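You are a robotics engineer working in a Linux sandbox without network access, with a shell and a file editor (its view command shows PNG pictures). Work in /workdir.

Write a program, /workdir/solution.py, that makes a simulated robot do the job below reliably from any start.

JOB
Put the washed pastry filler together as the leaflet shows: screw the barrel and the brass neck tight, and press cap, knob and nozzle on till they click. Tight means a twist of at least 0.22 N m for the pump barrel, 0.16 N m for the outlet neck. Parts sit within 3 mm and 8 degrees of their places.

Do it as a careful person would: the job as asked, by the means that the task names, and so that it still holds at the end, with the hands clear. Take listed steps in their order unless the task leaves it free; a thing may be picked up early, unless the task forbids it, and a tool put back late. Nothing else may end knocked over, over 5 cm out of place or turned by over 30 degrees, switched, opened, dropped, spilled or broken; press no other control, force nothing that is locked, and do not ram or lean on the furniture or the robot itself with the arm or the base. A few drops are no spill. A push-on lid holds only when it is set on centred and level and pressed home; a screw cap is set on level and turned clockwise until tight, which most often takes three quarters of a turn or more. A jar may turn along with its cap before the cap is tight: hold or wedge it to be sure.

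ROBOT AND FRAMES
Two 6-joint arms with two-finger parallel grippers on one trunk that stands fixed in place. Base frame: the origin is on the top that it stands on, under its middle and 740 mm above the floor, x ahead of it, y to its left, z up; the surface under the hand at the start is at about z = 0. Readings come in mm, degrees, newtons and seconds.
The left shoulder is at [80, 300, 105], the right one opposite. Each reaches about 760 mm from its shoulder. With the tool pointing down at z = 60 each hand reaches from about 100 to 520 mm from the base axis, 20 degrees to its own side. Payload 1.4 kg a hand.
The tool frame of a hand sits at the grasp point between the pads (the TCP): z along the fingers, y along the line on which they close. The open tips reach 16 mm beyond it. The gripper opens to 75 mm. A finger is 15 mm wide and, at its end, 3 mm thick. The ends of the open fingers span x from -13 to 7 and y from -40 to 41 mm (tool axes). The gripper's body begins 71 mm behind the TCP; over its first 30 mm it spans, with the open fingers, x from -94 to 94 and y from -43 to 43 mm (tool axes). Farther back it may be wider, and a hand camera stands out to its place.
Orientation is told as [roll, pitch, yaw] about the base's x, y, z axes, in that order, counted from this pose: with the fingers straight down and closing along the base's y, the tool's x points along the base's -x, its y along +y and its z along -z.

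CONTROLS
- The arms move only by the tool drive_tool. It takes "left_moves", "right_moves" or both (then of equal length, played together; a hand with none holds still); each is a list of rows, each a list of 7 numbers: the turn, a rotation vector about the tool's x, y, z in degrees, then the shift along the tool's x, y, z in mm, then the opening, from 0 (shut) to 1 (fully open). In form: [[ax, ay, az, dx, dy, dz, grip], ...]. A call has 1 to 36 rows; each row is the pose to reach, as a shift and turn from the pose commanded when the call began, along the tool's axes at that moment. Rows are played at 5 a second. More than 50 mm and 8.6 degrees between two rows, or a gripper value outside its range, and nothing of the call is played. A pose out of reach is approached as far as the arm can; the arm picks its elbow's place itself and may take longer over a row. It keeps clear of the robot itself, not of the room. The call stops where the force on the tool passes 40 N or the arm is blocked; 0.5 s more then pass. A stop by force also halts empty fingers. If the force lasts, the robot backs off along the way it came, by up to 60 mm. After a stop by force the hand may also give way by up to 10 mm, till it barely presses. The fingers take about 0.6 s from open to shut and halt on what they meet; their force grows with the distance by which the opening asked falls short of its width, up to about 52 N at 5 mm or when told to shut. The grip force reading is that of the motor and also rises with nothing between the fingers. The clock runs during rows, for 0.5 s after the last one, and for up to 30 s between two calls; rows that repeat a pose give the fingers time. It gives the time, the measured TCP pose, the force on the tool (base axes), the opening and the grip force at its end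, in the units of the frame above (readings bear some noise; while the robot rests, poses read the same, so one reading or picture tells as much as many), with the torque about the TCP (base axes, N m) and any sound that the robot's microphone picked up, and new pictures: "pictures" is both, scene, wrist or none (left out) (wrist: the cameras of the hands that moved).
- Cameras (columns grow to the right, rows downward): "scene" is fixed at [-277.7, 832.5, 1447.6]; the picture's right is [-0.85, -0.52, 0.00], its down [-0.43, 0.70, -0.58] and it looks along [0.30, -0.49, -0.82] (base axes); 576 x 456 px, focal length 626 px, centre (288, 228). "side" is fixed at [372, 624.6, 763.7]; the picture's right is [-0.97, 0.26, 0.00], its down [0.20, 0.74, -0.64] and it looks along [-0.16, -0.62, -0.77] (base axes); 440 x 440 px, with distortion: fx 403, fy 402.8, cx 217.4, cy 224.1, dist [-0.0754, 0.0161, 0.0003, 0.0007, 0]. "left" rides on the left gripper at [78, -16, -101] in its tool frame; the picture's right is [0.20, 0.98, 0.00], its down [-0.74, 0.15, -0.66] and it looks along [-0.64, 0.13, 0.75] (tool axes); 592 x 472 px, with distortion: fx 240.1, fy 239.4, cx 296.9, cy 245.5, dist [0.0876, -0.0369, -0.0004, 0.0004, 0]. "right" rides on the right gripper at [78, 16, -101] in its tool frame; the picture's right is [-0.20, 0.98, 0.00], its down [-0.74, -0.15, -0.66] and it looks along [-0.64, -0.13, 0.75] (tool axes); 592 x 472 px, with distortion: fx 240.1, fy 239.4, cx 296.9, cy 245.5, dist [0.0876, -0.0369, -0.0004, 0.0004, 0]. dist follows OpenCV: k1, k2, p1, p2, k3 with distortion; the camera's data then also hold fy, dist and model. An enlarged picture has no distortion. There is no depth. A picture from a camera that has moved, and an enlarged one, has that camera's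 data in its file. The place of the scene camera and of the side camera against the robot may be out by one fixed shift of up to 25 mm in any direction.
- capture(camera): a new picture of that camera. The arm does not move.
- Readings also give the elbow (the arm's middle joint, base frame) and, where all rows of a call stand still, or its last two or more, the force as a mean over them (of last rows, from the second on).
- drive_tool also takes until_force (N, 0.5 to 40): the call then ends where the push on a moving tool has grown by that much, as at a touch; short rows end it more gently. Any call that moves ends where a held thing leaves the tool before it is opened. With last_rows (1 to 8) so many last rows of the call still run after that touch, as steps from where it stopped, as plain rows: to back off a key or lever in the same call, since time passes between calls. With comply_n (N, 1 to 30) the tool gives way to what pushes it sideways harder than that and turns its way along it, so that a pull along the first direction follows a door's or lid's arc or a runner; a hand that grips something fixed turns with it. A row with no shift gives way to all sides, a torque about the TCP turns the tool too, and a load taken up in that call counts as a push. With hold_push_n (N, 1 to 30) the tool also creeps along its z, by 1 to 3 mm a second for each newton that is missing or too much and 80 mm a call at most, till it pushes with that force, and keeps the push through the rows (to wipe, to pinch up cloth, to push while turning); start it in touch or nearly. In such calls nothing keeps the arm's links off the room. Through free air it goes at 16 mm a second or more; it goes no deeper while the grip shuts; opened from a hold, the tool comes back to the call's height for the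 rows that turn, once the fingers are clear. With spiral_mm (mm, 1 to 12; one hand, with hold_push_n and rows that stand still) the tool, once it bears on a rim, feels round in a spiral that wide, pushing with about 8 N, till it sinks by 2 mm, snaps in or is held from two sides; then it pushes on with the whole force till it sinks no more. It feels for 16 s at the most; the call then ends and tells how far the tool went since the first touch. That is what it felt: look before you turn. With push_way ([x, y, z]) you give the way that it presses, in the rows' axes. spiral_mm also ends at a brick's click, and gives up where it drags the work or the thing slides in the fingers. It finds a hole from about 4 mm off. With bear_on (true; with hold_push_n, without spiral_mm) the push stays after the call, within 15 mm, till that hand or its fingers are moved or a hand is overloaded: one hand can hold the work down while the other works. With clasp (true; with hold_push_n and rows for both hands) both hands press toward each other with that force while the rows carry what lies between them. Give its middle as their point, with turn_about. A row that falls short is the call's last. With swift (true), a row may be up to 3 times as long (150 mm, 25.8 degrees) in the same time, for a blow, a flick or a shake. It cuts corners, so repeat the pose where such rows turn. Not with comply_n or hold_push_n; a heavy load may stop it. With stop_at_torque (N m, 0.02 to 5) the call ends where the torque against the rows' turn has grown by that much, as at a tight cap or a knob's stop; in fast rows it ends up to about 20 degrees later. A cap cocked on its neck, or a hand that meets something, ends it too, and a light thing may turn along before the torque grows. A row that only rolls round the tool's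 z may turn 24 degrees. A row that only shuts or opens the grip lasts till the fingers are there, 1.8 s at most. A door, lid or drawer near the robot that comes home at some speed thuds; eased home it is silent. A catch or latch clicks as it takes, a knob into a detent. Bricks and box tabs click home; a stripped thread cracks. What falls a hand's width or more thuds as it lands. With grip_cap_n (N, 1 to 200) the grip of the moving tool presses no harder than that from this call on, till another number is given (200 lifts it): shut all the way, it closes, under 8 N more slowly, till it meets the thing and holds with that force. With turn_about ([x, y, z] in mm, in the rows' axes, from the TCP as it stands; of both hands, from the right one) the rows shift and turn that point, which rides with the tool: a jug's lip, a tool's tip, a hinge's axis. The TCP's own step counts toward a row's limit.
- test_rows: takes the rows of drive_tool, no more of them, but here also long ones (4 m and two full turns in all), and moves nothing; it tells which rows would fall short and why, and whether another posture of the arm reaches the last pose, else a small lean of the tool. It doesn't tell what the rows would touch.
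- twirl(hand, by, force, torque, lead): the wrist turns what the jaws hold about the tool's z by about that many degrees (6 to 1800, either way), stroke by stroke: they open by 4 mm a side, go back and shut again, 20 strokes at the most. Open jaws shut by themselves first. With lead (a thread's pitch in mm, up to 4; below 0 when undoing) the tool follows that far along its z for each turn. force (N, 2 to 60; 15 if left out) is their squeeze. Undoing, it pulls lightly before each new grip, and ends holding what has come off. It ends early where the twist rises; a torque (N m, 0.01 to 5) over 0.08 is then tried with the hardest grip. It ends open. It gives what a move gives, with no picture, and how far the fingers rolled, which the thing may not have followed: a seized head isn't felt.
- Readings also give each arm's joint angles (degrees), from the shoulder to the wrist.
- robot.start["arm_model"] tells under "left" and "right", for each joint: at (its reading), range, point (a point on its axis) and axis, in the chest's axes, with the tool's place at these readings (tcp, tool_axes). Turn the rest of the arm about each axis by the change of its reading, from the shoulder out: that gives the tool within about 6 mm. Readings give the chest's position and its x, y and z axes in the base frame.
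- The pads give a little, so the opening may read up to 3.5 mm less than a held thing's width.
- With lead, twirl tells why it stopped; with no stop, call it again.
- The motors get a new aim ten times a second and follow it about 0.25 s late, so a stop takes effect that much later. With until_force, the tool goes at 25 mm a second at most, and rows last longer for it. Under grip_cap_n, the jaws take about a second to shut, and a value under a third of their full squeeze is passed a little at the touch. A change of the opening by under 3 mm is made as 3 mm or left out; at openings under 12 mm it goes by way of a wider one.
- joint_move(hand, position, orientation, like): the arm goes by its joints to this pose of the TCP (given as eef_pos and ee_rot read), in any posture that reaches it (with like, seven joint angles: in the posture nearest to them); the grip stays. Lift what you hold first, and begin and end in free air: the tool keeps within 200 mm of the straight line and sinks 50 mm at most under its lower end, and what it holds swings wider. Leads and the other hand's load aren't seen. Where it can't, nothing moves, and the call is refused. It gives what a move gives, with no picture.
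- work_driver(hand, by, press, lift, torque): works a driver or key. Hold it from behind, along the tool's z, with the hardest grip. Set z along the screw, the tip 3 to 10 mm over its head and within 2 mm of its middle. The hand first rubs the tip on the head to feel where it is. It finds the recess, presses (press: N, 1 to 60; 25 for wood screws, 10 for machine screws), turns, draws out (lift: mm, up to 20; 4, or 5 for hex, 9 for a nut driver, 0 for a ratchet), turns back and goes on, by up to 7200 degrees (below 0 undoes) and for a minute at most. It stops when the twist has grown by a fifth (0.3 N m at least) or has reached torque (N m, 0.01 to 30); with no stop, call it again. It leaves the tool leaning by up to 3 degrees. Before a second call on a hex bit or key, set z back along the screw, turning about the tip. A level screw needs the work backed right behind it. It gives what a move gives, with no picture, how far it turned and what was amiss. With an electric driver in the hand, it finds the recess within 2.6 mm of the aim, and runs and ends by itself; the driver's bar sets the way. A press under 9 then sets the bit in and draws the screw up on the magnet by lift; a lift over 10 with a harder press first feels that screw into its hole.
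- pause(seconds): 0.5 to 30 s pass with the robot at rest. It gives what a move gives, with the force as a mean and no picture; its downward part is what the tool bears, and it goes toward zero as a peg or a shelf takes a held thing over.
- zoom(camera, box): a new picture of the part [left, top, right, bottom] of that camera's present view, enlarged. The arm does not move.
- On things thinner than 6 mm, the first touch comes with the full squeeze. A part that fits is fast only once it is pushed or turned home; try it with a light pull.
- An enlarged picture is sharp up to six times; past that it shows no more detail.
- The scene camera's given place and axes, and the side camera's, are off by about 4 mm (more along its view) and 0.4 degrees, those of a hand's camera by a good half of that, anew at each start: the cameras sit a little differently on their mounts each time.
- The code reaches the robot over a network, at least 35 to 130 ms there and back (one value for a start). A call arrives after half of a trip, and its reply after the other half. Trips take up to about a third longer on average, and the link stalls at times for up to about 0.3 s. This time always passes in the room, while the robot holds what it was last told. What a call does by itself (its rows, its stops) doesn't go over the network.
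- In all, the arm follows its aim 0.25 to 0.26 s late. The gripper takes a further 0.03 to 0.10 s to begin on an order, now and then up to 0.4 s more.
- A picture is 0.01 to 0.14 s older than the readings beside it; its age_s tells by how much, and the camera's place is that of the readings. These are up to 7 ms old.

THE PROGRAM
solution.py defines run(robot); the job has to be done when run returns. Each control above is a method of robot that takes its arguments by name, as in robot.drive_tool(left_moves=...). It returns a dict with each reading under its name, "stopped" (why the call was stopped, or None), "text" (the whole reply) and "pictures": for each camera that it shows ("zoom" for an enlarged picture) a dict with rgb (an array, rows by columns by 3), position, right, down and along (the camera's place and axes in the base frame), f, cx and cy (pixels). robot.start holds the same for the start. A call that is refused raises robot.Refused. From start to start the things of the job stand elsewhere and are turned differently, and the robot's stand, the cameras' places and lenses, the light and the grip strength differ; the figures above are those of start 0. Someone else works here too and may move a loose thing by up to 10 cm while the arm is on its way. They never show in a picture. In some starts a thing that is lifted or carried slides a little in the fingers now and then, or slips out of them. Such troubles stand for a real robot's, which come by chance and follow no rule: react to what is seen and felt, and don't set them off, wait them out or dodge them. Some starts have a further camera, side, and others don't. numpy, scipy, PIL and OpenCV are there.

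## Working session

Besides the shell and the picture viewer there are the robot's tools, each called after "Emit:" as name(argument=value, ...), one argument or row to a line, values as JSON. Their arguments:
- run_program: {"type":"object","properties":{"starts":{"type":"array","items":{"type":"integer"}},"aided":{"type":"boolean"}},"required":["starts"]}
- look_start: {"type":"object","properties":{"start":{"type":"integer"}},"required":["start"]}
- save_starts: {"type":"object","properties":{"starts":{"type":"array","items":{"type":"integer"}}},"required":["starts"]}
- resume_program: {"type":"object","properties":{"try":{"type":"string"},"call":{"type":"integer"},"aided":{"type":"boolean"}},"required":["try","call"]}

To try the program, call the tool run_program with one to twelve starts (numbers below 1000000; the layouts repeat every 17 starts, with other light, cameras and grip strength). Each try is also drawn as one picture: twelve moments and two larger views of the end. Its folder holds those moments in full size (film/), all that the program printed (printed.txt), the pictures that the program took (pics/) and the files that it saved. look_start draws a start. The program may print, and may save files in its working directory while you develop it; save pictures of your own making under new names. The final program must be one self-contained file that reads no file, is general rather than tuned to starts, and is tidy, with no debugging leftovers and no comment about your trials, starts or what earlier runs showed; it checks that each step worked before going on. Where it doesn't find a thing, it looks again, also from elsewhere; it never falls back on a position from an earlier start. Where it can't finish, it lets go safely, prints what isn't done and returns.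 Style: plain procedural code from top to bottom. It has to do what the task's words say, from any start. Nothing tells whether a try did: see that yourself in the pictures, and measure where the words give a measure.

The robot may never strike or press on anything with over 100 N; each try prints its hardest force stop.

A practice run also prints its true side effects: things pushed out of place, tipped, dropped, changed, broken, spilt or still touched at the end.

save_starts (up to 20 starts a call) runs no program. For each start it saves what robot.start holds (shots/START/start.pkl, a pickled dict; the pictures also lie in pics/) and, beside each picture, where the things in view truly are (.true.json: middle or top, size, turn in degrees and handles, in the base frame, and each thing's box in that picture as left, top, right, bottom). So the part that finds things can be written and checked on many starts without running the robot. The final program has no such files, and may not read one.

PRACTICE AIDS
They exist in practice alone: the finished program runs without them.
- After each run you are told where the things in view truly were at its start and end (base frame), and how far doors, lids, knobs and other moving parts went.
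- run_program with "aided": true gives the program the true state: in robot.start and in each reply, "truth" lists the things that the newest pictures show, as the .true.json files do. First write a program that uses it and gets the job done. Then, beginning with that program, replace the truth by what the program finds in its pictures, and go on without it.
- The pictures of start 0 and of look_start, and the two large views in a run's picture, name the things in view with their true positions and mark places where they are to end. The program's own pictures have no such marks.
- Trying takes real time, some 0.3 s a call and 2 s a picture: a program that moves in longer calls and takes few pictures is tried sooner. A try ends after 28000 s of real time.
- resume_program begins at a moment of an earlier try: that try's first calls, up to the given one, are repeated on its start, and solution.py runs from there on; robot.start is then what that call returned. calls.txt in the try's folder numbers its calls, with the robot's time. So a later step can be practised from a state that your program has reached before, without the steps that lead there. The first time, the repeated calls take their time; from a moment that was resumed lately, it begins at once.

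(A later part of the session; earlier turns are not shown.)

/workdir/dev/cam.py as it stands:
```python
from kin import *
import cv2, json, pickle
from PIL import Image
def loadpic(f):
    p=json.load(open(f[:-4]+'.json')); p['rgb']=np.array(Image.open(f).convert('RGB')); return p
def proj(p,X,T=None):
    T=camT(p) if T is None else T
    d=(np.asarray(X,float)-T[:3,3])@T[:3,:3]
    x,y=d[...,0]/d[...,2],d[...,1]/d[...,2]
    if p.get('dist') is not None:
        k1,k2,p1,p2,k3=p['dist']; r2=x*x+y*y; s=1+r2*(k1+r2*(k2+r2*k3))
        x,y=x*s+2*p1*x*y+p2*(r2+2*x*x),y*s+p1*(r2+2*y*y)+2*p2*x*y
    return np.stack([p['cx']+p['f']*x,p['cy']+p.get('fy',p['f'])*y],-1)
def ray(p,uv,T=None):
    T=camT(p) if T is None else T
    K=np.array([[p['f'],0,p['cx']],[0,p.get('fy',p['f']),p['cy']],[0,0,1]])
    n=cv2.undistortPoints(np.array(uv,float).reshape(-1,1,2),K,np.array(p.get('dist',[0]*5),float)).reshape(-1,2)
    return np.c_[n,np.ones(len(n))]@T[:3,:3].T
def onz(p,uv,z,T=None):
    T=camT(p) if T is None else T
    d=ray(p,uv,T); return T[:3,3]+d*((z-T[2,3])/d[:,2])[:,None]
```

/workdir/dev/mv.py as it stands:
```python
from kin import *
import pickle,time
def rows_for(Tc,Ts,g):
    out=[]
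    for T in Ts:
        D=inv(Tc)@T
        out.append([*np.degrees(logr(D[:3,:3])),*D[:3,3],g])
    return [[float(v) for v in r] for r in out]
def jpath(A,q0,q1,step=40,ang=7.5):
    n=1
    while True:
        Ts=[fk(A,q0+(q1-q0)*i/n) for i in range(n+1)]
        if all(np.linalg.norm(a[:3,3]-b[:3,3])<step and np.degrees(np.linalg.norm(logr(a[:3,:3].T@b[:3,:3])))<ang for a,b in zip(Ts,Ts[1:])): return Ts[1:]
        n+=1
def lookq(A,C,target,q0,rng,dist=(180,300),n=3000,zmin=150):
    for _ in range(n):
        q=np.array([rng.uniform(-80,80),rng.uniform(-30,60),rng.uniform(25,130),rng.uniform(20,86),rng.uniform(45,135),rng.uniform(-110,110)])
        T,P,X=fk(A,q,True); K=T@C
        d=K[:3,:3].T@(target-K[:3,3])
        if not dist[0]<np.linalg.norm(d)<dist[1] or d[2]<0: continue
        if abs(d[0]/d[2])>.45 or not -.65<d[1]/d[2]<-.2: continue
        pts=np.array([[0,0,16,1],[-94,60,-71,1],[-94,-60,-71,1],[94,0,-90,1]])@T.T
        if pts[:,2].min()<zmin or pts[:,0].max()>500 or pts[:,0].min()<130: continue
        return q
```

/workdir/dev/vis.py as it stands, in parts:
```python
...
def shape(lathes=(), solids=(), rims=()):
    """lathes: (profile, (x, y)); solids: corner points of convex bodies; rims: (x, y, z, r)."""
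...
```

```bash
mkdir -p /workdir/src; cd /workdir; cat > src/a_head.py <<'E'
"""Assembles the pastry filler with two arms, guided by the hand cameras.

Lengths are in mm, angles in degrees, poses are 4 x 4 matrices. The z axis of a part runs from
the end that goes in first to the end that is on top once it is fitted.
"""
from types import SimpleNamespace as Bag

import cv2
import numpy as np
from scipy.spatial import ConvexHull
from scipy.spatial.transform import Rotation

HANDS = ('left', 'right')
UP = np.array([0.0, 0.0, 1.0])


# ---------------------------------------------------------------- poses

def pose(rot=np.eye(3), at=(0, 0, 0)):
    rot, at = np.asarray(rot, float), np.asarray(at, float)
    out = np.zeros(np.broadcast_shapes(rot.shape[:-2], at.shape[:-1]) + (4, 4))
    out[..., :3, :3], out[..., :3, 3], out[..., 3, 3] = rot, at, 1
    return out


def shift(x, y, z):
    return pose(at=np.stack(np.broadcast_arrays(x, y, z), -1))


def turn(axis, angle):
    """Turn about the x, y or z axis (0, 1, 2)."""
    angle = np.radians(angle)
    i, j = (axis + 1) % 3, (axis + 2) % 3
    out = np.zeros(np.shape(angle) + (4, 4)) + np.eye(4)
    out[..., i, i] = out[..., j, j] = np.cos(angle)
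    out[..., j, i], out[..., i, j] = np.sin(angle), -np.sin(angle)
    return out


def inverse(T):
    rot = np.swapaxes(T[..., :3, :3], -1, -2)
    return pose(rot, -(rot @ T[..., :3, 3:])[..., 0])


def carry(T, points):
    return np.asarray(points, float) @ np.swapaxes(T[..., :3, :3], -1, -2) + (T[:3, 3] if T.ndim == 2 else T[..., None, :3, 3])


def screw(step):
    """Pose from a shift and a rotation vector."""
    return pose(cv2.Rodrigues(np.radians(np.array(step[3:], float)))[0], step[:3])


def unscrew(T):
    return np.r_[T[:3, 3], Rotation.from_matrix(T[:3, :3]).as_rotvec(degrees=True)]


def adjoint(T):
    """Carries a small step from the frame T to the frame in which T is given."""
    rot = T[:3, :3]
    return np.block([[rot, np.cross(T[:3, 3], rot.T).T * np.pi / 180], [0 * rot, rot]])


def length(v):
    return np.sqrt((np.asarray(v) ** 2).sum(-1))


def unit(v):
    return v / (length(v)[..., None] + 1e-12)


def angle_between(a, b):
    return np.degrees(np.arccos(np.clip((unit(a) * unit(b)).sum(-1), -1, 1)))


E
cat > src/c_arm.py <<'E'
# ---------------------------------------------------------------- arm

LOW = np.array([-140, -88, 2, -88, -88, -118.0])
HIGH = np.array([140, 118, 175, 88, 88, 118.0])
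JOINT_AXES = ((2, 1), (1, 1), (1, 1), (1, 1), (0, -1), (2, -1))
JOINT_ZERO = np.array([0, 0, 90, 90, 0, 0.0])
LINKS = (shift(0, 0, 0), shift(20, 0, 41), shift(0, 0, 264), shift(245, 0, 60), shift(0, 0, -74), shift(0, 0, 0))
FLANGE = pose(np.diag([-1, 1, -1]), (-44, 0, -166.3))
MASSES = ((1, 1.0, (0, 0, 132)), (2, 0.6, (0, 0, 0)), (2, 0.8, (122, 0, 30)), (3, 0.8, (0, 0, -37)), (5, 0.7, (0, 0, -76)))
LAG = np.array([0.2, 0.25, 0.3, 0.55, 0.6, 0.85])

OFFSET, FOOT, MOUNT, SAG, PLAY, LOCAL = (slice(a, a + 6) for a in range(0, 36, 6))
SPREAD = np.array([1, 1, 2.5, 2.5, 2, 2.5, 8, 5, 4, 0.5, 0.5, 0.3, 2.5, 2.5, 2.5, 0.3, 0.3, 0.3,
                   0.01, 0.08, 0.4, 0.5, 0.5, 0.1, 0.03, 0.05, 0.05, 0.06, 0.08, 0.06, 0.1, 0.12, 0.15, 0.25, 0.2, 0.2])
USUAL = np.r_[np.zeros(18), 0, 0, 0.3, 0.5, 0.3, 0, 0, 0, 0, -0.04, -0.1, -0.12, np.zeros(6)]


def chain(q):
    """Frames of the six joints and of the tool, from the arm's foot."""
    frames, T = [], np.eye(4)
    for i, (axis, sign) in enumerate(JOINT_AXES):
        T = T @ LINKS[i] @ turn(axis, sign * (q[..., i] - JOINT_ZERO[i]))
        frames.append(T)
    return frames + [T @ FLANGE]


def unchain(T):
    """Joint angles that put the tool at T, seen from the arm's foot; not a number where it is too far."""
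    T = T @ inverse(FLANGE)
    wrist = T[..., :3, 3]
    swing = np.degrees(np.arctan2(wrist[..., 1], wrist[..., 0]))
    M = turn(2, -swing) @ T
    pitch = np.arctan2(M[..., 0, 2], M[..., 2, 2])
    out, up = M[..., 0, 3] + 74 * np.sin(pitch) - 20, M[..., 2, 3] + 74 * np.cos(pitch) - 41
    upper, fore, crook = 264, np.hypot(245, 60), np.degrees(np.arctan2(60, 245))
    with np.errstate(invalid='ignore'):
        bend = np.arccos((out ** 2 + up ** 2 - upper ** 2 - fore ** 2) / (2 * upper * fore))
    shoulder = np.degrees(np.arctan2(out, up) - np.arctan2(fore * np.sin(bend), upper + fore * np.cos(bend)))
    elbow = np.degrees(bend) + crook
    return np.stack([swing, shoulder, elbow, np.degrees(pitch) + 180 - shoulder - elbow,
                     np.degrees(np.arcsin(np.clip(M[..., 1, 2], -1, 1))), -np.degrees(np.arctan2(M[..., 1, 0], M[..., 1, 1]))], -1)


def weight_torques(q):
    frames = chain(q)
    out = np.zeros(q.shape)
    for link, mass, at in MASSES:
        centre = frames[link][..., :3, :3] @ np.array(at, float) + frames[link][..., :3, 3]
        for i, (axis, sign) in enumerate(JOINT_AXES[:link + 1]):
            lever, about = centre - frames[i][..., :3, 3], sign * frames[i][..., :3, axis]
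            out[..., i] += 0.00981 * mass * (lever[..., 0] * about[..., 1] - lever[..., 1] * about[..., 0])
    return out


def joint_errors(w, arm, q):
    x = w.x[arm.slots]
    return x[OFFSET] + x[SAG] * weight_torques(q) + x[PLAY] * arm.way + x[LOCAL]


def foot_pose(w, arm):
    return arm.foot @ screw(w.x[arm.slots][FOOT])


def tool_pose(w, arm, q=None):
    """Where the tool truly is when the joints read q."""
    q = arm.q if q is None else q
    return foot_pose(w, arm) @ chain(q + joint_errors(w, arm, q))[-1]


def camera_pose(w, arm, q=None):
    return tool_pose(w, arm, q) @ arm.mount @ screw(w.x[arm.slots][MOUNT])


def joints_for(w, arm, T):
    """What the joints have to read for the tool to be truly at T."""
    true = unchain(inverse(foot_pose(w, arm)) @ T)
    return true - joint_errors(w, arm, true - joint_errors(w, arm, true))


def joint_room(q):
    """Degrees left before the nearest joint limit or the stretched elbow."""
    room = np.minimum(q - LOW, HIGH - q).min(-1)
    return np.nan_to_num(np.minimum(room, (q[..., 2] - 24) / 2), nan=-99)


def read(w, reply):
    """Takes in the readings of a reply. What was learnt about the old posture fades with the distance from it."""
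    for arm in w.arms.values():
        rot = Rotation.from_euler('xyz', reply[arm.name + '_ee_rot'], degrees=True).as_matrix() @ FLANGE[:3, :3]
        q = unchain(inverse(arm.foot) @ pose(rot, reply[arm.name + '_eef_pos']))
        if arm.q is not None:
            keep = np.exp(-length(q - arm.q) / 80)
            slots = arm.slots[LOCAL]
            w.x[slots] *= keep
            w.P[slots] *= keep
            w.P[:, slots] *= keep
            w.P[slots, slots] += (1 - keep ** 2) * SPREAD[LOCAL] ** 2
        arm.q, arm.gap = q, reply[arm.name + '_finger_gap']
        arm.force = np.array(reply.get(arm.name + '_mean force', reply[arm.name + '_force']))
    return reply


def new_world(robot):
    w = Bag(robot=robot, arms={}, things={}, x=np.tile(USUAL, 2), P=np.diag(np.tile(SPREAD, 2) ** 2))
    for i, name in enumerate(HANDS):
        foot = pose(at=np.add(robot.start['arm_model'][name]['point'][0], robot.start['chest position']))
        w.arms[name] = Bag(name=name, foot=foot, slots=np.arange(36) + 36 * i, q=None, way=np.zeros(6), grip=1.0, load=None)
    read(w, robot.start)
    for arm in w.arms.values():
        pic = robot.start['pictures'][arm.name]
        arm.mount = inverse(arm.foot @ chain(arm.q)[-1]) @ pose(np.c_[pic['right'], pic['down'], pic['along']], pic['position'])
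        arm.lens = {k: v for k, v in pic.items() if k != 'rgb'}
        arm.lens['size'] = pic['rgb'].shape[1::-1]
        arm.aim = arm.q.copy()
    return w


E
cat > build.py <<'E'
#!/usr/bin/env python3
"""build.py [final] [main file]: joins src/*.py into solution.py (lines marked #DEV are dropped in the final one)"""
import sys,glob,re
final='final' in sys.argv
mains=[a for a in sys.argv[1:] if a.endswith('.py')]
txt=''.join(open(f).read() for f in sorted(glob.glob('/workdir/src/[a-z]_*.py')))
if final:
    txt=''.join(l for l in txt.splitlines(True) if '#DEV' not in l).rstrip()+'\n'
else:
    txt+='\n'+open('/workdir/dev/hooks.py').read()
    open('/workdir/dev/lib.py','w').write(txt)
    for m in mains: txt+='\n'+open(m).read()
if final or mains: open('/workdir/solution.py','w').write(txt)
compile(txt,'s','exec'); print(len(txt.splitlines()),'lines')
E
cat > dev/hooks.py <<'E'
import pickle, time, os, sys
np.set_printoptions(precision=2,suppress=True,linewidth=200)
cv2.setNumThreads(1)
E
mkdir -p exp; cat > exp/e1.py <<'E'
def run(robot):
    w=new_world(robot); arm=w.arms['right']; f=open('log.txt','w')
    aim=[chain(arm.q)[-1]]
    def go(Ts,tag,g=0,**k):
        rows=[[*map(float,np.roll(unscrew(inverse(aim[0])@T),3)),g] for T in Ts]
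        r=read(w,robot.drive_tool(right_moves=rows,**k)); aim[0]=Ts[-1]
        T=chain(arm.q)[-1]
        print(tag,T[:3,3]+arm.foot[:3,3],'e',T[:3,3]-aim[0][:3,3],'dq',arm.q-unchain(aim[0]),'F',arm.force,r['time_s'],r['stopped'] or '',file=f,flush=True)
        return r
    def line(d,n): return [shift(*(np.array(d)*(i+1)/n))@aim[0] for i in range(n)]
    go(line([-60,-190,0],8),'move'); go(line([0,0,-50],4),'down')
    for i in range(6): go(line([0,0,0],1),'zero')
    for i in range(5): go(line([0,0,20],2)+line([0,0,0],1)*1,'updown1')
    for i in range(5): go(line([0,0,20],2)+[shift(0,0,z)@aim[0] for z in (20,15,10,5,0,0)],'updown2')
    for i in range(8): go(line([0,1,0],1),'y+')
    for i in range(8): go(line([0,-1,0],1),'y-')
    for i in range(6): go(line([1,0,0],1),'x+')
    for i in range(6): go(line([-1,0,0],1),'x-')
    r=go(line([0,0,-90],18),'touch',until_force=8); print(r['text'],file=f)
    aim[0]=chain(arm.q)[-1]
    go(line([0,0,0],1),'zero'); go(line([0,0,20],2),'up');  go(line([0,0,-14],2),'down')
    r=go(line([0,0,0],1)*10,'push',hold_push_n=15); print(r['text'],file=f)
    aim[0]=chain(arm.q)[-1]
    go(line([0,0,0],1),'zero'); go(line([0,0,20],2),'up');  go(line([0,0,-14],2),'down')
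    r=go(line([0,0,0],1)*10,'push',hold_push_n=30)
    aim[0]=chain(arm.q)[-1]
    go(line([0,0,0],1),'zero'); go(line([0,0,40],2),'up')
E
python3 build.py exp/e1.py; cd dev; python3 -c "
from lib import *
st=pickle.load(open('../shots/0/start.pkl','rb')); w=new_world(Bag(start=st))
for a in w.arms.values(): print(a.q,st[a.name+'_joint angles'],weight_torques(a.q)); print(a.mount)
q=np.random.uniform([-80,-30,30,-80,-80,-110],[80,80,150,80,80,110],(5,6)); print(unchain(chain(q)[-1])-q)
print(joints_for(w,a,tool_pose(w,a,q))-q)
"
```

```text
224 lines
[-0.25 24.61 74.84 80.04  0.39 -0.85] [0.2, 24.6, 0.0, 74.8, 80.1, 89.6, 0.8] [ 0.    8.36  4.7   0.01 -0.   -0.  ]
[[  0.2   -0.74  -0.64  78.4 ]
 [  0.98   0.15   0.13 -16.87]
 [  0.    -0.66   0.76 -99.87]
 [  0.     0.     0.     1.  ]]
[ 0.25 24.7  73.04 81.75 -0.49  0.65] [0.3, 24.8, 0.0, 72.9, 81.8, 89.5, 0.7] [ 0.    8.36  4.68  0.01  0.   -0.  ]
[[  -0.2    -0.74   -0.64   78.04]
 [   0.98   -0.15   -0.14   16.62]
 [   0.     -0.66    0.76 -100.04]
 [   0.      0.      0.      1.  ]]
[[   0.      0.      0.      0.      0.      0.  ]
 [ 180.     20.23   10.    188.67   45.13 -180.  ]
 [   0.      0.      0.     -0.     -0.      0.  ]
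 [   0.     -0.      0.      0.      0.      0.  ]
 [   0.      0.      0.      0.     -0.      0.  ]]
[[   0.      0.      0.      0.      0.      0.  ]
 [ 180.     20.09    9.86  188.52   45.13 -180.  ]
 [   0.     -0.     -0.     -0.     -0.      0.  ]
 [  -0.     -0.      0.      0.     -0.      0.  ]
 [   0.     -0.      0.      0.     -0.      0.  ]]
```

Emit:
run_program(
  starts=[0],
)

```text
start 0: the program ran to its end; ended at 62 s after 57 calls; force stops 0; side effects: none; picture: runs/009_start0/film.png
truly, at the start (base frame, mm): valve ball middle [255.0, 234.0, 27.0], turned -92.0 degrees; valve ball middle [257.0, 284.0, 27.0], turned -92.0 degrees; valve cage middle [185.0, 364.0, 23.0], turned -89.0 degrees; hopper middle [394.0, 216.0, 56.0], turned -1.0 degrees; hopper cover middle [406.0, 347.0, 27.0], turned -149.0 degrees; gasket middle [316.0, 242.0, 23.0], turned -92.0 degrees; piston middle [379.0, -319.0, 70.0], turned 170.0 degrees; drip collar middle [173.0, -266.0, 7.0], turned -135.0 degrees; pump barrel middle [479.0, -165.0, 20.0], turned 5.0 degrees; barrel cap middle [255.0, -250.0, 20.0], turned 90.0 degrees; plunger knob middle [358.0, -120.0, 17.0], turned 75.0 degrees; outlet neck middle [226.0, -130.0, 16.0], turned 156.0 degrees; nozzle middle [303.0, -182.0, 21.0], turned 136.0 degrees; hopper board middle [343.0, 301.0, 12.0], turned -92.0 degrees; pump board middle [340.0, -255.0, 11.0], turned -90.0 degrees; pastry filler base middle [345.0, 15.0, 25.0], turned -90.0 degrees
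truly, at the end (base frame, mm): valve ball middle [255.0, 234.0, 27.0], turned -92.0 degrees; valve ball middle [257.0, 284.0, 27.0], turned -92.0 degrees; valve cage middle [185.0, 364.0, 23.0], turned -89.0 degrees; hopper middle [394.0, 216.0, 56.0], turned -1.0 degrees; hopper cover middle [406.0, 347.0, 27.0], turned -149.0 degrees; gasket middle [316.0, 242.0, 23.0], turned -92.0 degrees; piston middle [379.0, -319.0, 70.0], turned 169.0 degrees; drip collar middle [173.0, -266.0, 7.0], turned -135.0 degrees; pump barrel middle [479.0, -165.0, 20.0], turned 5.0 degrees; barrel cap middle [255.0, -250.0, 20.0], turned 90.0 degrees; plunger knob middle [358.0, -120.0, 17.0], turned 75.0 degrees; outlet neck middle [226.0, -130.0, 16.0], turned 156.0 degrees; nozzle middle [303.0, -182.0, 21.0], turned 136.0 degrees; hopper board middle [343.0, 301.0, 12.0], turned -92.0 degrees; pump board middle [340.0, -255.0, 11.0], turned -90.0 degrees; pastry filler base middle [345.0, 15.0, 25.0], turned -90.0 degrees
```

```bash
cd /workdir; cat runs/009_start0/log.txt | cut -c1-330
```

```text
move [ 338.2 -486.2  130.1] e [-1.1  0.4 -0.7] dq [ 0.16 -0.35  0.69 -0.46  0.62  0.97] F [-5.4  2.1 -2.1] 2.2 
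down [ 336.1 -486.8   83.1] e [-3.2 -0.2  2.3] dq [-0.16 -0.16 -0.2   0.83  0.38  0.35] F [1.  0.3 2. ] 3.6 
zero [ 336.5 -487.1   81.9] e [-2.8 -0.5  1.1] dq [-0.15 -0.15  0.04  0.44  0.42  0.35] F [ 1.05 -0.24  1.72] 4.4 
zero [ 336.5 -487.    81.9] e [-2.8 -0.4  1.1] dq [-0.13 -0.16  0.06  0.43  0.42  0.37] F [ 1.04 -0.43  1.49] 5.2 
zero [ 336.5 -487.    81.9] e [-2.8 -0.4  1.1] dq [-0.13 -0.16  0.06  0.43  0.42  0.37] F [ 0.88 -0.38  0.95] 5.9 
zero [ 336.4 -487.    81.8] e [-2.9 -0.4  1. ] dq [-0.14 -0.18  0.11  0.4   0.42  0.36] F [ 1.08 -0.14  1.3 ] 6.7 
zero [ 336.4 -487.    81.8] e [-2.9 -0.4  1. ] dq [-0.18 -0.13  0.04  0.47  0.34  0.32] F [0.83 0.   1.27] 7.5 
zero [ 336.4 -487.    81.7] e [-2.9 -0.4  0.9] dq [-0.18 -0.13  0.06  0.45  0.34  0.32] F [ 0.45 -0.1   0.73] 8.2 
updown1 [ 335.  -485.4   82.9] e [-4.3  1.2  2.1] dq [-0.03 -0.11 -0.15  1.17  0.41  0.37] F [ 1.5 -0.2  1.7] 9.4 
updown1 [ 333.8 -485.2   80.8] e [-5.5  1.4 -0. ] dq [-0.12 -0.18  0.45  0.78  0.37  0.28] F [ 2.3 -1.4  1.1] 10.6 
updown1 [ 334.7 -485.9   82.4] e [-4.6  0.7  1.6] dq [-0.15 -0.18  0.04  0.96  0.36  0.26] F [1.3 0.5 0.8] 11.8 
updown1 [ 334.9 -485.6   82.8] e [-4.4  1.   2. ] dq [-0.08 -0.19 -0.03  1.05  0.36  0.22] F [ 0.1 -0.5  0.9] 12.9 
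updown1 [ 336.2 -486.9   83.4] e [-3.1 -0.3  2.6] dq [-0.14  0.07 -0.56  1.18  0.4   0.26] F [-0.7  1.7  1.6] 14.1 
updown2 [ 337.3 -486.2   81.3] e [-2.   0.4  0.5] dq [ 0.03 -0.06  0.05  0.39  0.34  0.23] F [ 1.2 -0.8  1.5] 16.2 
updown2 [ 337.  -486.8   82. ] e [-2.3 -0.2  1.2] dq [-0.1  -0.05 -0.12  0.55  0.34  0.3 ] F [ 0.9 -1.1  2.4] 18.4 
updown2 [ 338.3 -486.7   83.5] e [-1.  -0.1  2.7] dq [ 0.05  0.01 -0.56  0.8   0.37  0.26] F [-0.7  0.4  1.5] 20.6 
updown2 [ 337.6 -486.2   82.2] e [-1.7  0.4  1.4] dq [ 0.05 -0.02 -0.2   0.61  0.34  0.25] F [ 1.3 -0.2  2. ] 22.7 
updown2 [ 337.6 -487.    81.6] e [-1.7 -0.4  0.8] dq [-0.07  0.09 -0.23  0.52  0.34  0.23] F [-0.1  0.   1.2] 24.9 
y+ [ 338.2 -486.5   81.9] e [-1.1 -0.9  1.1] dq [-0.08  0.25 -0.52  0.65  0.33  0.12] F [ 1.1 -1.2  1.4] 25.7 
y+ [ 337.5 -485.3   80.9] e [-1.8 -0.7  0.1] dq [-0.11  0.24 -0.25  0.54  0.3  -0.01] F [ 2.8 -2.8  1.1] 26.4 
y+ [ 337.9 -484.3   80.8] e [-1.4 -0.7  0. ] dq [-0.06  0.3  -0.32  0.54  0.3  -0.16] F [ 1.8 -1.9  0.9] 27.2 
y+ [ 337.1 -483.    80.2] e [-2.2 -0.4 -0.6] dq [-0.07  0.34 -0.2   0.61  0.31 -0.17] F [ 4.  -4.1  1.9] 28.0 
y+ [ 337.8 -482.4   80.2] e [-1.5 -0.8 -0.6] dq [-0.05  0.51 -0.43  0.67  0.31 -0.35] F [ 2.7 -1.6 -0.5] 28.7 
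y+ [ 337.8 -482.3   80.5] e [-1.5 -1.7 -0.3] dq [-0.16  0.47 -0.46  0.61  0.34 -0.46] F [ 5.4 -2.5  0.6] 29.5 
y+ [ 338.1 -480.8   80.6] e [-1.2 -1.2 -0.2] dq [-0.06  0.46 -0.48  0.63  0.34 -0.46] F [ 4.3 -3.7  0.5] 30.3 
y+ [ 337.3 -479.8   80. ] e [-2.  -1.2 -0.8] dq [-0.14  0.45 -0.3   0.61  0.3  -0.54] F [ 5.1 -2.9  0.2] 31.0 
y- [ 337.4 -480.    80. ] e [-1.9 -0.4 -0.8] dq [-0.03  0.39 -0.22  0.58  0.3  -0.33] F [ 0.  -0.1 -1.8] 31.8 
y- [ 337.3 -481.4   80.4] e [-2.  -0.8 -0.4] dq [-0.09  0.28 -0.18  0.51  0.34 -0.29] F [-1.2  1.1 -1.3] 32.6 
y- [ 337.8 -481.6   80.8] e [-1.5  0.  -0. ] dq [ 0.04  0.2  -0.17  0.5   0.29 -0.16] F [-0.8  0.9 -2. ] 33.3 
y- [ 337.9 -482.    80.8] e [-1.4  0.6  0. ] dq [ 0.15  0.11 -0.05  0.41  0.38  0.06] F [ 0.4  0.5 -0.4] 34.1 
y- [ 338.2 -483.1   81.2] e [-1.1  0.5  0.4] dq [ 0.13  0.09 -0.14  0.43  0.33  0.13] F [-3.1  2.2 -1.5] 34.8 
y- [ 338.7 -484.5   81.8] e [-0.6  0.1  1. ] dq [ 0.1   0.01 -0.2   0.34  0.32  0.2 ] F [-4.3  2.5 -1.2] 35.6 
y- [ 338.2 -485.1   81.5] e [-1.1  0.5  0.7] dq [ 0.09 -0.11  0.04  0.23  0.32  0.4 ] F [-3.3  2.7 -0.8] 36.4 
y- [ 338.2 -486.3   82. ] e [-1.1  0.3  1.2] dq [ 0.04 -0.17  0.    0.24  0.27  0.44] F [-4.3  2.1 -1.4] 37.2 
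x+ [ 339.7 -486.5   81.6] e [-0.6  0.1  0.8] dq [ 0.1  -0.1  -0.01  0.13  0.36  0.4 ] F [-4.4  2.8 -0.8] 37.9 
x+ [ 340.6 -487.1   81.4] e [-0.7 -0.5  0.6] dq [-0.   -0.04 -0.05  0.11  0.36  0.4 ] F [-4.   2.8 -1.4] 38.7 
x+ [ 342.2 -488.5   81.8] e [-0.1 -1.9  1. ] dq [-0.14  0.02 -0.25  0.04  0.35  0.26] F [-4.3  2.3 -0.6] 39.5 
x+ [ 343.  -488.    82.1] e [-0.3 -1.4  1.3] dq [-0.11 -0.18 -0.06 -0.05  0.3   0.2 ] F [-3.9  3.1 -1.9] 40.2 
x+ [ 344.  -488.5   81.2] e [-0.3 -1.9  0.4] dq [-0.14 -0.02 -0.06 -0.12  0.35  0.06] F [-5.   3.8 -0.6] 41.0 
x+ [ 344.8 -488.5   81.7] e [-0.5 -1.9  0.9] dq [-0.18 -0.16  0.   -0.13  0.3   0.03] F [-4.4  2.  -1.7] 41.9 
x- [ 344.7 -488.5   81.8] e [ 0.4 -1.9  1. ] dq [-0.11  0.02 -0.27 -0.03  0.3   0.09] F [-1.   0.6  0.1] 42.7 
x- [ 344.7 -488.5   81.8] e [ 1.4 -1.9  1. ] dq [-0.03  0.21 -0.55  0.05  0.3   0.17] F [-0.2  1.4  0.2] 43.4 
x- [ 343.3 -488.2   80.9] e [ 1.  -1.6  0.1] dq [-0.03  0.34 -0.49  0.09  0.31  0.27] F [ 3.9 -1.8  2.2] 44.2 
x- [ 342.5 -488.3   80.5] e [ 1.2 -1.7 -0.3] dq [-0.    0.49 -0.59  0.12  0.36  0.3 ] F [ 3.4 -1.9  1.2] 45.0 
x- [ 342.2 -487.9   80.3] e [ 1.9 -1.3 -0.5] dq [ 0.09  0.71 -0.84  0.29  0.32  0.39] F [ 5.3 -1.4  0.9] 45.7 
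x- [ 340.4 -487.5   80.1] e [ 1.1 -0.9 -0.7] dq [ 0.05  0.65 -0.69  0.33  0.29  0.45] F [ 5.  -2.9  1.2] 46.5 
touch [ 337.4 -486.3   17.8] e [-1.9  0.3 27. ] dq [ 0.03 -2.14 -3.29  5.89  0.38  0.33] F [-4.   3.6  0.1] 50.2 stopped in row 16 (right hand): the force on the tool changed by as much as was asked; the commanded pose now lies on the row's line, as far along as the tool got
time_s: 50.2
left_eef_pos: [399.7, 296.8, 123.6]
left_ee_rot: [-0.4, -0.5, 0.6]
left_force: [-0.5, -0.9, -0.1]
left_ft_torque: [0.04, 0.0, 0.01]
left_finger_gap: 75.0
left_grip_force: 0.1
left_joint angles: [0.2, 24.6, 0.0, 74.8, 80.1, 89.6, 0.8]
left_elbow: [190.1, 298.8, 345.0]
right_eef_pos: [337.4, -486.3, 17.8]
right_ee_rot: [0.4, 0.1, -0.7]
right_force: [-4.0, 3.6, 0.1]
right_ft_torque: [-0.02, -0.01, 0.01]
right_finger_gap: 0.0
right_grip_force: 39.1
right_joint angles: [-30.3, 25.8, 0.0, 97.5, 56.9, 89.7, -29.6]
right_elbow: [177.0, -368.0, 343.0]
right joints allow a turn about the tool's z of: [150.0, -90.0]
chest position: [-0.0, -0.0, 105.1]
chest axes: [[1.0, 0.0, 0.0], [0.0, 1.0, 0.0], [0.0, 0.0, 1.0]]
stopped in row 16 (right hand): the force on the tool changed by as much as was asked; the commanded pose now lies on the row's line, as far along as the tool got
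zero [ 337.2 -487.    18. ] e [-0.2 -0.7  0.2] dq [-0.14 -0.05  0.01 -0.04 -0.05 -0.04] F [-2.31  1.62  0.09] 51.0 
up [ 339.4 -487.9   34. ] e [ 2.  -1.6 -3.8] dq [-0.07  0.14  0.58 -1.39 -0.04 -0.07] F [ 1.2 -0.2 -2.1] 51.9 
down [ 336.4 -486.8   25.7] e [-1.  -0.5  1.9] dq [-0.18 -0.21 -0.14  0.4  -0.09 -0.18] F [-0.1  0.1  3. ] 52.9 
push [ 335.7 -486.8   16. ] e [-1.7 -0.5 -7.8] dq [-0.2   0.31  1.42 -1.73  0.   -0.2 ] F [ 1.69  0.18 14.85] 55.5 
time_s: 55.5
left_eef_pos: [399.7, 296.8, 123.6]
left_ee_rot: [-0.4, -0.5, 0.6]
left_force: [-0.9, -0.4, 0.3]
left_mean force: [0.07, -0.01, 0.05]
left_ft_torque: [-0.01, -0.01, 0.01]
left_finger_gap: 75.0
left_grip_force: 0.1
left_joint angles: [0.2, 24.6, 0.0, 74.8, 80.1, 89.6, 0.8]
left_elbow: [190.1, 298.8, 345.0]
right_eef_pos: [335.7, -486.8, 16.0]
right_ee_rot: [0.4, 0.1, -0.7]
right_force: [2.2, 0.6, 16.2]
right_mean force: [1.69, 0.18, 14.85]
right_ft_torque: [0.06, 0.02, -0.02]
right_finger_gap: 0.0
right_grip_force: 38.9
right_joint angles: [-30.5, 25.8, 0.0, 98.0, 56.5, 89.7, -29.8]
right_elbow: [175.9, -368.0, 343.0]
right joints allow a turn about the tool's z of: [150.0, -90.0]
chest position: [-0.0, -0.0, 105.1]
chest axes: [[1.0, 0.0, 0.0002], [0.0, 1.0, -0.0003], [-0.0002, 0.0003, 1.0]]
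zero [ 335.7 -486.8   16. ] e [0. 0. 0.] dq [ 0.  0.  0. -0. -0.  0.] F [ 2.22  0.23 16.48] 56.2 
up [ 339.7 -489.    25.3] e [  4.   -2.2 -10.7] dq [-0.01  1.15  0.77 -2.45 -0.08 -0.01] F [ 0.6  0.  -2.3] 57.2 
down [ 337.6 -487.7   17.4] e [ 1.9 -0.9 -4.6] dq [ 0.01  0.68  0.08 -0.85 -0.05  0.01] F [0.3 1.1 3.2] 58.1 
push [ 334.5 -486.3   10.8] e [ -1.2   0.5 -11.2] dq [ 0.09  1.08  1.21 -1.73  0.21 -0.11] F [ 2.91 -0.13 25.75] 60.7 
zero [ 334.5 -486.3   10.8] e [0. 0. 0.] dq [ 0. -0.  0. -0. -0. -0.] F [ 2.79  0.54 28.88] 61.5 
up [ 341.1 -490.3   34.7] e [  6.6  -4.  -16.1] dq [-0.15  1.17  1.82 -4.46 -0.26  0.05] F [ 1.7 -0.6 -2.3] 62.5 
```

```bash
cd /workdir; cat > exp/e2.py <<'E'
def run(robot):
    w=new_world(robot); arm=w.arms['right']; f=open('log.txt','w'); out=[]
    aim=[chain(arm.q)[-1]]
    def go(Ts,tag,g=0,**k):
        rows=[[*map(float,np.roll(unscrew(inverse(aim[0])@T),3)),g] for T in Ts+[Ts[-1]]*3]
        r=read(w,robot.drive_tool(right_moves=rows,**k)); aim[0]=Ts[-1]
        T=chain(arm.q)[-1]; out.append((tag,arm.q,unchain(aim[0]),r))
        print(tag,T[:3,3]+arm.foot[:3,3],'e',T[:3,3]-aim[0][:3,3],'dq',arm.q-unchain(aim[0]),'F',arm.force,r['right_ft_torque'],r['stopped'] or '',file=f,flush=True)
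        return r
    def line(d,n): return [shift(*(np.array(d)*(i+1)/n))@aim[0] for i in range(n)]
    def rot(ax,a,n): return [aim[0]@turn(ax,a*(i+1)/n) for i in range(n)]
    go(line([-60,-190,0],8),'move'); go(line([0,0,-100],5),'down')
    for k in range(2):
        for i in range(6): go(line([0,0,-5],2),'down')
        for d in ([4,0,0],[4,0,0],[-8,0,0],[-4,0,0],[-4,0,0],[8,0,0],[0,4,0],[0,4,0],[0,-8,0],[0,-4,0],[0,-4,0],[0,8,0]): go(line(d,2),'side')
        for ax in (0,1,2):
            for a in (3,-6,3): go(rot(ax,a,2),'rot')
        go(line([0,0,30],3),'up')
        if k==0: go(rot(1,30,5),'tilt'); go(line([0,0,-4],1),'d')
    pickle.dump(out,open('log.pkl','wb'))
E
python3 build.py exp/e2.py
```

```text
217 lines
```

Emit:
run_program(
  starts=[0],
)

```text
start 0: the program ran to its end; ended at 96 s after 60 calls; force stops 0; side effects: none; picture: runs/010_start0/film.png
truly, at the start (base frame, mm): valve ball middle [255.0, 234.0, 27.0], turned -92.0 degrees; valve ball middle [257.0, 284.0, 27.0], turned -92.0 degrees; valve cage middle [185.0, 364.0, 23.0], turned -89.0 degrees; hopper middle [394.0, 216.0, 56.0], turned -1.0 degrees; hopper cover middle [406.0, 347.0, 27.0], turned -149.0 degrees; gasket middle [316.0, 242.0, 23.0], turned -92.0 degrees; piston middle [379.0, -319.0, 70.0], turned 170.0 degrees; drip collar middle [173.0, -266.0, 7.0], turned -135.0 degrees; pump barrel middle [479.0, -165.0, 20.0], turned 5.0 degrees; barrel cap middle [255.0, -250.0, 20.0], turned 90.0 degrees; plunger knob middle [358.0, -120.0, 17.0], turned 75.0 degrees; outlet neck middle [226.0, -130.0, 16.0], turned 156.0 degrees; nozzle middle [303.0, -182.0, 21.0], turned 136.0 degrees; hopper board middle [343.0, 301.0, 12.0],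 turned -92.0 degrees; pump board middle [340.0, -255.0, 11.0], turned -90.0 degrees; pastry filler base middle [345.0, 15.0, 25.0], turned -90.0 degrees
truly, at the end (base frame, mm): valve ball middle [255.0, 234.0, 27.0], turned -92.0 degrees; valve ball middle [257.0, 284.0, 27.0], turned -92.0 degrees; valve cage middle [185.0, 364.0, 23.0], turned -89.0 degrees; hopper middle [394.0, 216.0, 56.0], turned -1.0 degrees; hopper cover middle [406.0, 347.0, 27.0], turned -149.0 degrees; gasket middle [316.0, 242.0, 23.0], turned -92.0 degrees; piston middle [379.0, -319.0, 70.0], turned 169.0 degrees; drip collar middle [173.0, -266.0, 7.0], turned -135.0 degrees; pump barrel middle [479.0, -165.0, 20.0], turned 5.0 degrees; barrel cap middle [255.0, -250.0, 20.0], turned 90.0 degrees; plunger knob middle [358.0, -120.0, 17.0], turned 75.0 degrees; outlet neck middle [226.0, -130.0, 16.0], turned 156.0 degrees; nozzle middle [303.0, -182.0, 21.0], turned 136.0 degrees; hopper board middle [343.0, 301.0, 12.0], turned -92.0 degrees; pump board middle [340.0, -255.0, 11.0], turned -90.0 degrees; pastry filler base middle [345.0, 15.0, 25.0], turned -90.0 degrees
```

```bash
cd /workdir; cat runs/010_start0/log.txt | cut -c1-170 | sed 's/  */ /g'; cd dev; cat > /tmp/s.py <<'E'
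import sys; sys.path.insert(0,'/workdir/dev')
from lib import *
out=pickle.load(open('/workdir/runs/010_start0/log.pkl','rb')); A=[];B=[]
for tag,q,c,r in out:
    fr=chain(q); p=fr[-1][:3,3]; F=np.array(r['right_mean force']); M=np.array(r['right_ft_torque'])
    A.append([s*fr[i][:3,a]@(np.cross((p-fr[i][:3,3])/1000,F)+M) for i,(a,s) in enumerate(JOINT_AXES)]); B.append(q-c)
A=np.array(A);B=np.array(B)
for j in range(6):
    k=np.polyfit(A[:,j],B[:,j],1); print(j,k,np.std(B[:,j]-np.polyval(k,A[:,j])),A[:,j].std())
E
python3 /tmp/s.py
```

```text
move [ 338. -487.3 130.7] e [-1.3 -0.7 -0.1] dq [-0.05 -0.4 0.58 -0.43 0.44 0.45] F [-4.45 2.59 -2.02] [-0.03, 0.01, -0.03] 
down [ 336.9 -487.4 32.7] e [-2.4 -0.8 1.9] dq [-0.17 -0.2 -0.08 0.53 0.37 0.23] F [-0.22 0.66 1.38] [-0.02, 0.09, -0.05] 
down [ 337.4 -487.8 27.9] e [-1.9 -1.2 2.1] dq [-0.16 -0.01 -0.4 0.74 0.42 0.24] F [-0.78 0.42 1.73] [0.02, 0.04, -0.03] 
down [ 337.6 -487.6 22.9] e [-1.7 -1. 2.1] dq [-0.13 -0.09 -0.3 0.64 0.37 0.17] F [-0.57 -0.23 1.7 ] [-0.02, 0.02, -0.03] 
down [ 337.9 -487.4 18.3] e [-1.4 -0.8 2.5] dq [-0.07 -0.1 -0.38 0.73 0.37 0.13] F [-0.62 0.01 1.71] [-0.03, 0.04, -0.05] 
down [ 337.3 -487. 16.5] e [-2. -0.4 5.7] dq [-0.06 -0.5 -0.57 1.31 0.37 0.14] F [ 3.84 -2.01 12.46] [0.05, 0.07, -0.06] 
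down [ 336.4 -487.4 15.4] e [-2.9 -0.8 9.6] dq [ 0.02 -0.95 -0.81 1.98 0.82 0.13] F [ 3.25 -1.21 21.58] [0.08, 0.09, -0.03] 
down [ 334.6 -486.7 13.3] e [-4.7 -0.1 12.5] dq [ 0.03 -1.23 -1.02 2.87 0.93 0.13] F [ 2.59 -0.12 27.75] [0.06, 0.09, -0.04] 
side [ 336. -486.4 14. ] e [-7.3 0.2 13.2] dq [ 0.11 -1.29 -0.94 3.37 1.45 0.12] F [-0.03 0.41 25.97] [0.02, 0.0, 0.0] 
side [ 336.7 -485.9 13.9] e [-10.6 0.7 13.1] dq [-0.05 -1.3 -0.75 3.86 1.48 -0.13] F [-0.44 0.52 26.84] [0.01, -0.2, 0.01] 
side [ 334.3 -487.1 13.4] e [-5. -0.5 12.6] dq [ 0.11 -1.12 -1.15 3. 1.34 0.41] F [ 4.52 1.19 28.47] [0.04, 0.13, 0.02] 
side [ 333.6 -487.1 13.2] e [-1.7 -0.5 12.4] dq [ 0.17 -1.26 -1.09 2.29 0.89 0.47] F [ 4.93 1.19 28.97] [-0.01, 0.1, 0.01] 
side [ 333.1 -487.3 13.1] e [ 1.8 -0.7 12.3] dq [ 0.24 -1.06 -1.48 2.01 0.51 0.64] F [ 5.24 1.48 28.56] [0.0, 0.08, -0.02] 
side [ 334.4 -486.7 12.5] e [-4.9 -0.1 11.7] dq [ 0.04 -1.24 -0.82 2.62 1.02 0.24] F [ 1.04 0.78 27.04] [0.01, -0.02, -0.02] 
side [ 334.6 -485.6 13. ] e [-4.7 -3. 12.2] dq [ 0.05 -1.24 -0.92 2.43 1.76 -0.16] F [ 3.35 -0.96 29.12] [0.04, 0.09, -0.03] 
side [ 335.7 -484.7 13.6] e [-3.6 -6.1 12.8] dq [ 0.01 -1.09 -1.29 2.32 2.37 -0.4 ] F [ 3.05 -2.15 27.07] [0.05, 0.12, -0.02] 
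side [ 334.6 -487. 13.5] e [-4.7 -0.4 12.7] dq [ 0.25 -1.09 -1.2 3.01 1.56 0.55] F [ 1.65 2.29 26.62] [-0.03, 0.02, -0.04] 
side [ 334.8 -487.8 13.9] e [-4.5 2.8 13.1] dq [ 0.26 -1.07 -1.33 3.48 0.73 1.06] F [ 1.85 3.09 26.35] [-0.08, 0.02, -0.01] 
side [ 334.5 -488.4 13.5] e [-4.8 6.2 12.7] dq [ 0.32 -1.17 -1.08 3.63 -0.01 1.33] F [ 2.02 3.51 27.25] [-0.07, 0.01, -0.06] 
side [ 334.6 -486.8 13.3] e [-4.7 -0.2 12.5] dq [ 0.08 -1.3 -0.92 2.74 1.1 0.28] F [ 3.64 -0.9 28.8 ] [0.06, 0.06, -0.03] 
rot [ 334.6 -486.4 13.6] e [-4.7 0.2 12.8] dq [-0.02 -1.31 -1.03 2.98 0.7 -0.03] F [ 3.65 0.19 27.82] [0.11, 0.09, 0.03] 
rot [ 334.4 -487.4 13.2] e [-4.9 -0.8 12.4] dq [ 0.23 -1.42 -0.68 2.33 1.87 1.28] F [ 2.05 1.01 27.18] [-0.14, 0.05, -0.11] 
rot [ 334.3 -486.7 13.1] e [-5. -0.1 12.3] dq [ 0.07 -1.23 -0.95 2.84 1.07 0.17] F [ 3.44 -0.32 28.63] [0.03, 0.07, -0.03] 
rot [ 335.5 -486.5 13.6] e [-3.8 0.1 12.8] dq [ 0.04 -1.42 -0.8 2.5 0.73 0.08] F [ 0.4 0.5 26.55] [0.03, -0.35, 0.0] 
rot [ 333.5 -487. 13.2] e [-5.8 -0.4 12.4] dq [ 0.23 -1.06 -1.25 3.25 1.75 0.68] F [ 2.73 1.49 28.61] [-0.05, 0.13, -0.01] 
rot [ 334.6 -486.6 12.8] e [-4.7 -0. 12. ] dq [ 0.12 -1.29 -0.82 2.62 1.1 0.22] F [ 1.1 1.02 27.39] [0.04, 0.02, -0.02] 
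rot [ 334.7 -487. 13.1] e [-4.6 -0.4 12.3] dq [ 0.29 -1.33 -0.8 2.61 1.41 -0.41] F [ 3.21 0.81 28.5 ] [0.01, 0.08, 0.09] 
rot [ 334.3 -486.5 13.6] e [-5. 0.1 12.8] dq [ 0.1 -1.33 -0.92 2.75 1.33 1.4 ] F [ 3.11 1.03 28.3 ] [-0.05, 0.02, -0.13] 
rot [ 334.3 -486.6 13.4] e [-5. 0. 12.6] dq [ 0.35 -1.43 -0.71 2.67 1.47 -0.45] F [ 1.12 1.4 27.48] [-0.04, 0.01, 0.11] 
up [ 339.3 -486.9 28.8] e [ 0. -0.3 -2. ] dq [ 0.24 -0.02 0.53 -0.66 0.48 -0.36] F [ 0.59 -0.01 -2.22] [-0.06, -0.01, 0.08] 
tilt [ 342.2 -486.3 29.2] e [ 2.9 0.3 -1.6] dq [-0.45 -4.48 5.43 -5.96 -1.92 -1.76] F [-6.1 1.5 0.3] [0.03, -0.07, 0.0] 
d [ 340.1 -485. 27.7] e [0.8 1.6 0.9] dq [-0.32 -4.25 5. -4.78 -1.66 -1.45] F [-1.3 -0.06 1.57] [0.05, 0.0, 0.03] 
down [ 338.7 -485.4 23. ] e [-0.6 1.2 1.2] dq [-0.46 -4.08 4.88 -4.39 -1.63 -1.5 ] F [-2.88 1.07 1.14] [0.08, 0.05, -0.02] 
down [ 338.1 -484.7 20.5] e [-1.2 1.9 3.7] dq [-0.35 -4.3 4.83 -3.96 -1.5 -1.37] F [-1.26 0.57 4.4 ] [0.1, -0.06, -0.01] 
down [ 337.4 -485.7 19.8] e [-1.9 0.9 8. ] dq [-0.21 -4.46 4.38 -3.12 -0.76 -1.29] F [ 1.09 0.61 10.67] [0.02, -0.17, 0.0] 
down [ 337.5 -485.9 18.9] e [-1.8 0.7 12.1] dq [-0.13 -4.49 3.66 -2.13 -0.54 -1.26] F [ 4.54 0.78 16.51] [0.05, -0.25, 0.02] 
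down [ 336.1 -484.9 17.3] e [-3.2 1.7 15.5] dq [ 0.09 -4.84 3.8 -1.53 -0.17 -1.16] F [12.9 -1.09 23.64] [0.06, -0.26, -0.02] 
down [ 336.2 -485.2 16.2] e [-3.1 1.4 19.4] dq [ 0.17 -5.14 3.48 -0.93 0.11 -1.09] F [16.36 -0.93 29.27] [0.07, -0.32, -0.03] 
side [ 337.1 -485.1 16.4] e [-6.2 1.5 19.6] dq [ 0.11 -5.02 3.82 -0.51 0.4 -1.14] F [ 9.36 0.82 26.09] [0.03, -0.35, -0.03] 
side [ 338.6 -485.5 17.1] e [-8.7 1.1 20.3] dq [-0.04 -5.02 4.09 -0.18 0.56 -1.24] F [ 6.96 0.14 21.65] [0.04, -0.26, -0.07] 
side [ 336.5 -485.2 16.3] e [-2.8 1.4 19.5] dq [ 0.33 -5.03 3.36 -0.84 0.45 -0.85] F [16.34 0.3 28.33] [-0.02, -0.3, 0.0] 
side [ 335.5 -485. 16.2] e [ 0.2 1.6 19.4] dq [ 0.52 -5.11 3.06 -1.2 0.37 -0.65] F [18.12 0.73 30.63] [0.0, -0.33, 0.06] 
side [ 333.9 -485. 14.3] e [ 2.6 1.6 17.5] dq [ 0.46 -5.08 2.92 -1.79 -0.09 -0.48] F [19.07 1.4 31.5 ] [-0.04, -0.44, -0.01] 
side [ 336.2 -485.1 16.3] e [-3.1 1.5 19.5] dq [ 0.21 -5.19 3.54 -0.98 0.19 -0.89] F [11.85 0.91 28.78] [0.0, -0.36, -0.06] 
side [ 336.4 -484.6 16.5] e [-2.9 -2. 19.7] dq [ 0.18 -4.91 3.1 -0.89 1.15 -1.28] F [15.47 -1.95 27.71] [0.01, -0.36, -0.05] 
side [ 336.4 -484.1 16.2] e [-2.9 -5.5 19.4] dq [ 0.06 -4.89 3.08 -1.22 1.95 -1.63] F [16.2 -2.01 29.25] [0.02, -0.35, -0.04] 
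side [ 336. -485.1 16.4] e [-3.3 1.5 19.6] dq [ 0.44 -5.31 3.85 -1.16 0.72 -0.86] F [11.7 2.88 27.39] [-0.09, -0.36, 0.04] 
side [ 335.9 -486. 16.4] e [-3.4 4.6 19.6] dq [ 0.35 -5.25 3.74 -0.79 -0.34 -0.44] F [11.94 3.58 27.52] [-0.05, -0.35, -0.04] 
side [ 335.9 -487. 16.4] e [-3.4 7.6 19.6] dq [ 0.45 -5.17 3.73 -0.46 -1. -0.1 ] F [12.33 4.16 28.01] [-0.04, -0.39, -0.03] 
side [ 336.1 -485.4 16.2] e [-3.2 1.2 19.4] dq [ 0.11 -5.1 3.42 -0.9 0.1 -0.88] F [17.08 -0.69 29.92] [0.08, -0.38, -0.07] 
rot [ 336.1 -484.9 16.2] e [-3.2 1.7 19.4] dq [ 0.11 -4.83 2.99 -0.47 -0.14 -1.08] F [16.44 0.8 29.29] [0.13, -0.34, -0.07] 
rot [ 335.9 -485.9 16.2] e [-3.4 0.7 19.4] dq [ 0.31 -4.95 3.42 -0.85 0.89 -0.22] F [12.82 1.42 28.81] [-0.12, -0.33, 0.03] 
rot [ 336.2 -485.4 16.3] e [-3.1 1.2 19.5] dq [ 0.08 -4.6 2.72 -0.23 0.03 -0.9 ] F [15.63 -1.08 28.27] [0.03, -0.32, -0.06] 
rot [ 336.9 -485.1 16.6] e [-2.4 1.5 19.8] dq [ 0.29 -4.85 3.13 -0.58 0.23 -0.93] F [13.12 0.88 27.53] [0.05, -0.36, -0.04] 
rot [ 335. -485.2 16.1] e [-4.3 1.4 19.3] dq [ 0.37 -4.86 3.29 -0.59 0.88 -0.38] F [14.8 0.95 28.04] [-0.03, -0.24, 0.0] 
rot [ 335.9 -485.2 16.2] e [-3.4 1.4 19.4] dq [ 0.11 -5.15 3.51 -0.92 0.05 -0.97] F [11.78 1.06 28.79] [0.03, -0.38, -0.06] 
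rot [ 336.2 -485.3 16.2] e [-3.1 1.3 19.4] dq [ 0.28 -4.76 3.06 -0.46 0.22 -1.61] F [11.86 1.78 27.4 ] [0.03, -0.28, 0.04] 
rot [ 336. -485.5 16.5] e [-3.3 1.1 19.7] dq [ 0.21 -4.63 2.82 -0.31 0.59 0.01] F [14.24 -0.04 27.54] [-0.04, -0.34, -0.06] 
rot [ 335.7 -485.6 16.3] e [-3.6 1. 19.5] dq [ 0.25 -4.94 3.33 -0.64 0.35 -1.58] F [13.37 2.01 27.55] [-0.03, -0.27, 0.1] 
up [ 338.5 -486.9 23.9] e [-0.8 -0.3 -2.9] dq [-0.43 -3.56 5.07 -4.94 -1.02 -1.43] F [ 0.98 0.01 -2.03] [-0.03, 0.0, 0.05] Traceback (most recent call last):
  File "/tmp/s.py", line 5, in <module>
    fr=chain(q); p=fr[-1][:3,3]; F=np.array(r['right_mean force']); M=np.array(r['right_ft_torque'])
                                            ~^^^^^^^^^^^^^^^^^^^^
KeyError: 'right_mean force'
```

```bash
cd /workdir; sed -i "s/r\['right_mean force'\]/r['right_force']/; s/for tag,q,c,r in out:/for tag,q,c,r in out[5:29]:/" /tmp/s.py; python3 /tmp/s.py; sed -i "s/out\[5:29\]/out[34:59]/" /tmp/s.py; python3 /tmp/s.py; python3 -c "
import pickle
o=pickle.load(open('runs/010_start0/log.pkl','rb')); print(o[30][3]['text'][-500:]); print(o[30][3].keys())"
```

```text
0 [ 0.19 -0.  ] 0.07801788545887778 0.45636185048902894
1 [ 0.14 -0.01] 0.13044770221378157 1.0074965276265186
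2 [ 0.14 -0.15] 0.19600737580747113 0.748714698792824
3 [0.9  2.18] 0.39975750010170685 0.42649987978803533
4 [1.48 0.69] 0.4231376420906459 0.20475773875791323
5 [5.07 0.12] 0.2315068851038161 0.09112179120436334
0 [ 0.21 -0.34] 0.08079336638195087 0.7675317069886819
1 [ 0.07 -4.26] 0.18629219103599937 1.7345637806283278
2 [0.2  4.66] 0.25430718030339056 1.5586930386488178
3 [ 0.23 -1.2 ] 0.6275633756902468 0.4784482637282925
4 [ 1.85 -0.45] 0.43785017399568626 0.2262571483195373
5 [ 2.84 -1.  ] 0.3699505884175695 0.08515744525449402
5, 0.3]
right_ft_torque: [0.03, -0.07, 0.0]
right_finger_gap: 0.0
right_grip_force: 39.1
right_joint angles: [-25.7, 47.5, 0.0, 68.2, 86.6, 99.7, -23.9]
right_elbow: [254.0, -392.9, 282.8]
right hand out of reach, approached as far as the arm can: row 5 (row 5: joint 4 at its end (1 is at the shoulder); short by 1.0 mm and 4.0 degrees)
right joints allow a turn about the tool's z of: [20.0, -90.0]
chest position: [-0.0, -0.0, 105.1]
chest axes: [[1.0, 0.0, 0.0], [0.0, 1.0, 0.0], [0.0, 0.0, 1.0]]
dict_keys(['stopped', 'text', 'time_s', 'left_eef_pos', 'left_ee_rot', 'left_force', 'left_ft_torque', 'left_finger_gap', 'left_grip_force', 'left_joint angles', 'left_elbow', 'right_eef_pos', 'right_ee_rot', 'right_force', 'right_ft_torque', 'right_finger_gap', 'right_grip_force', 'right_joint angles', 'right_elbow', 'right hand out of reach, approached as far as the arm can', "right joints allow a turn about the tool's z of", 'chest position', 'chest axes', 'pictures'])
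```

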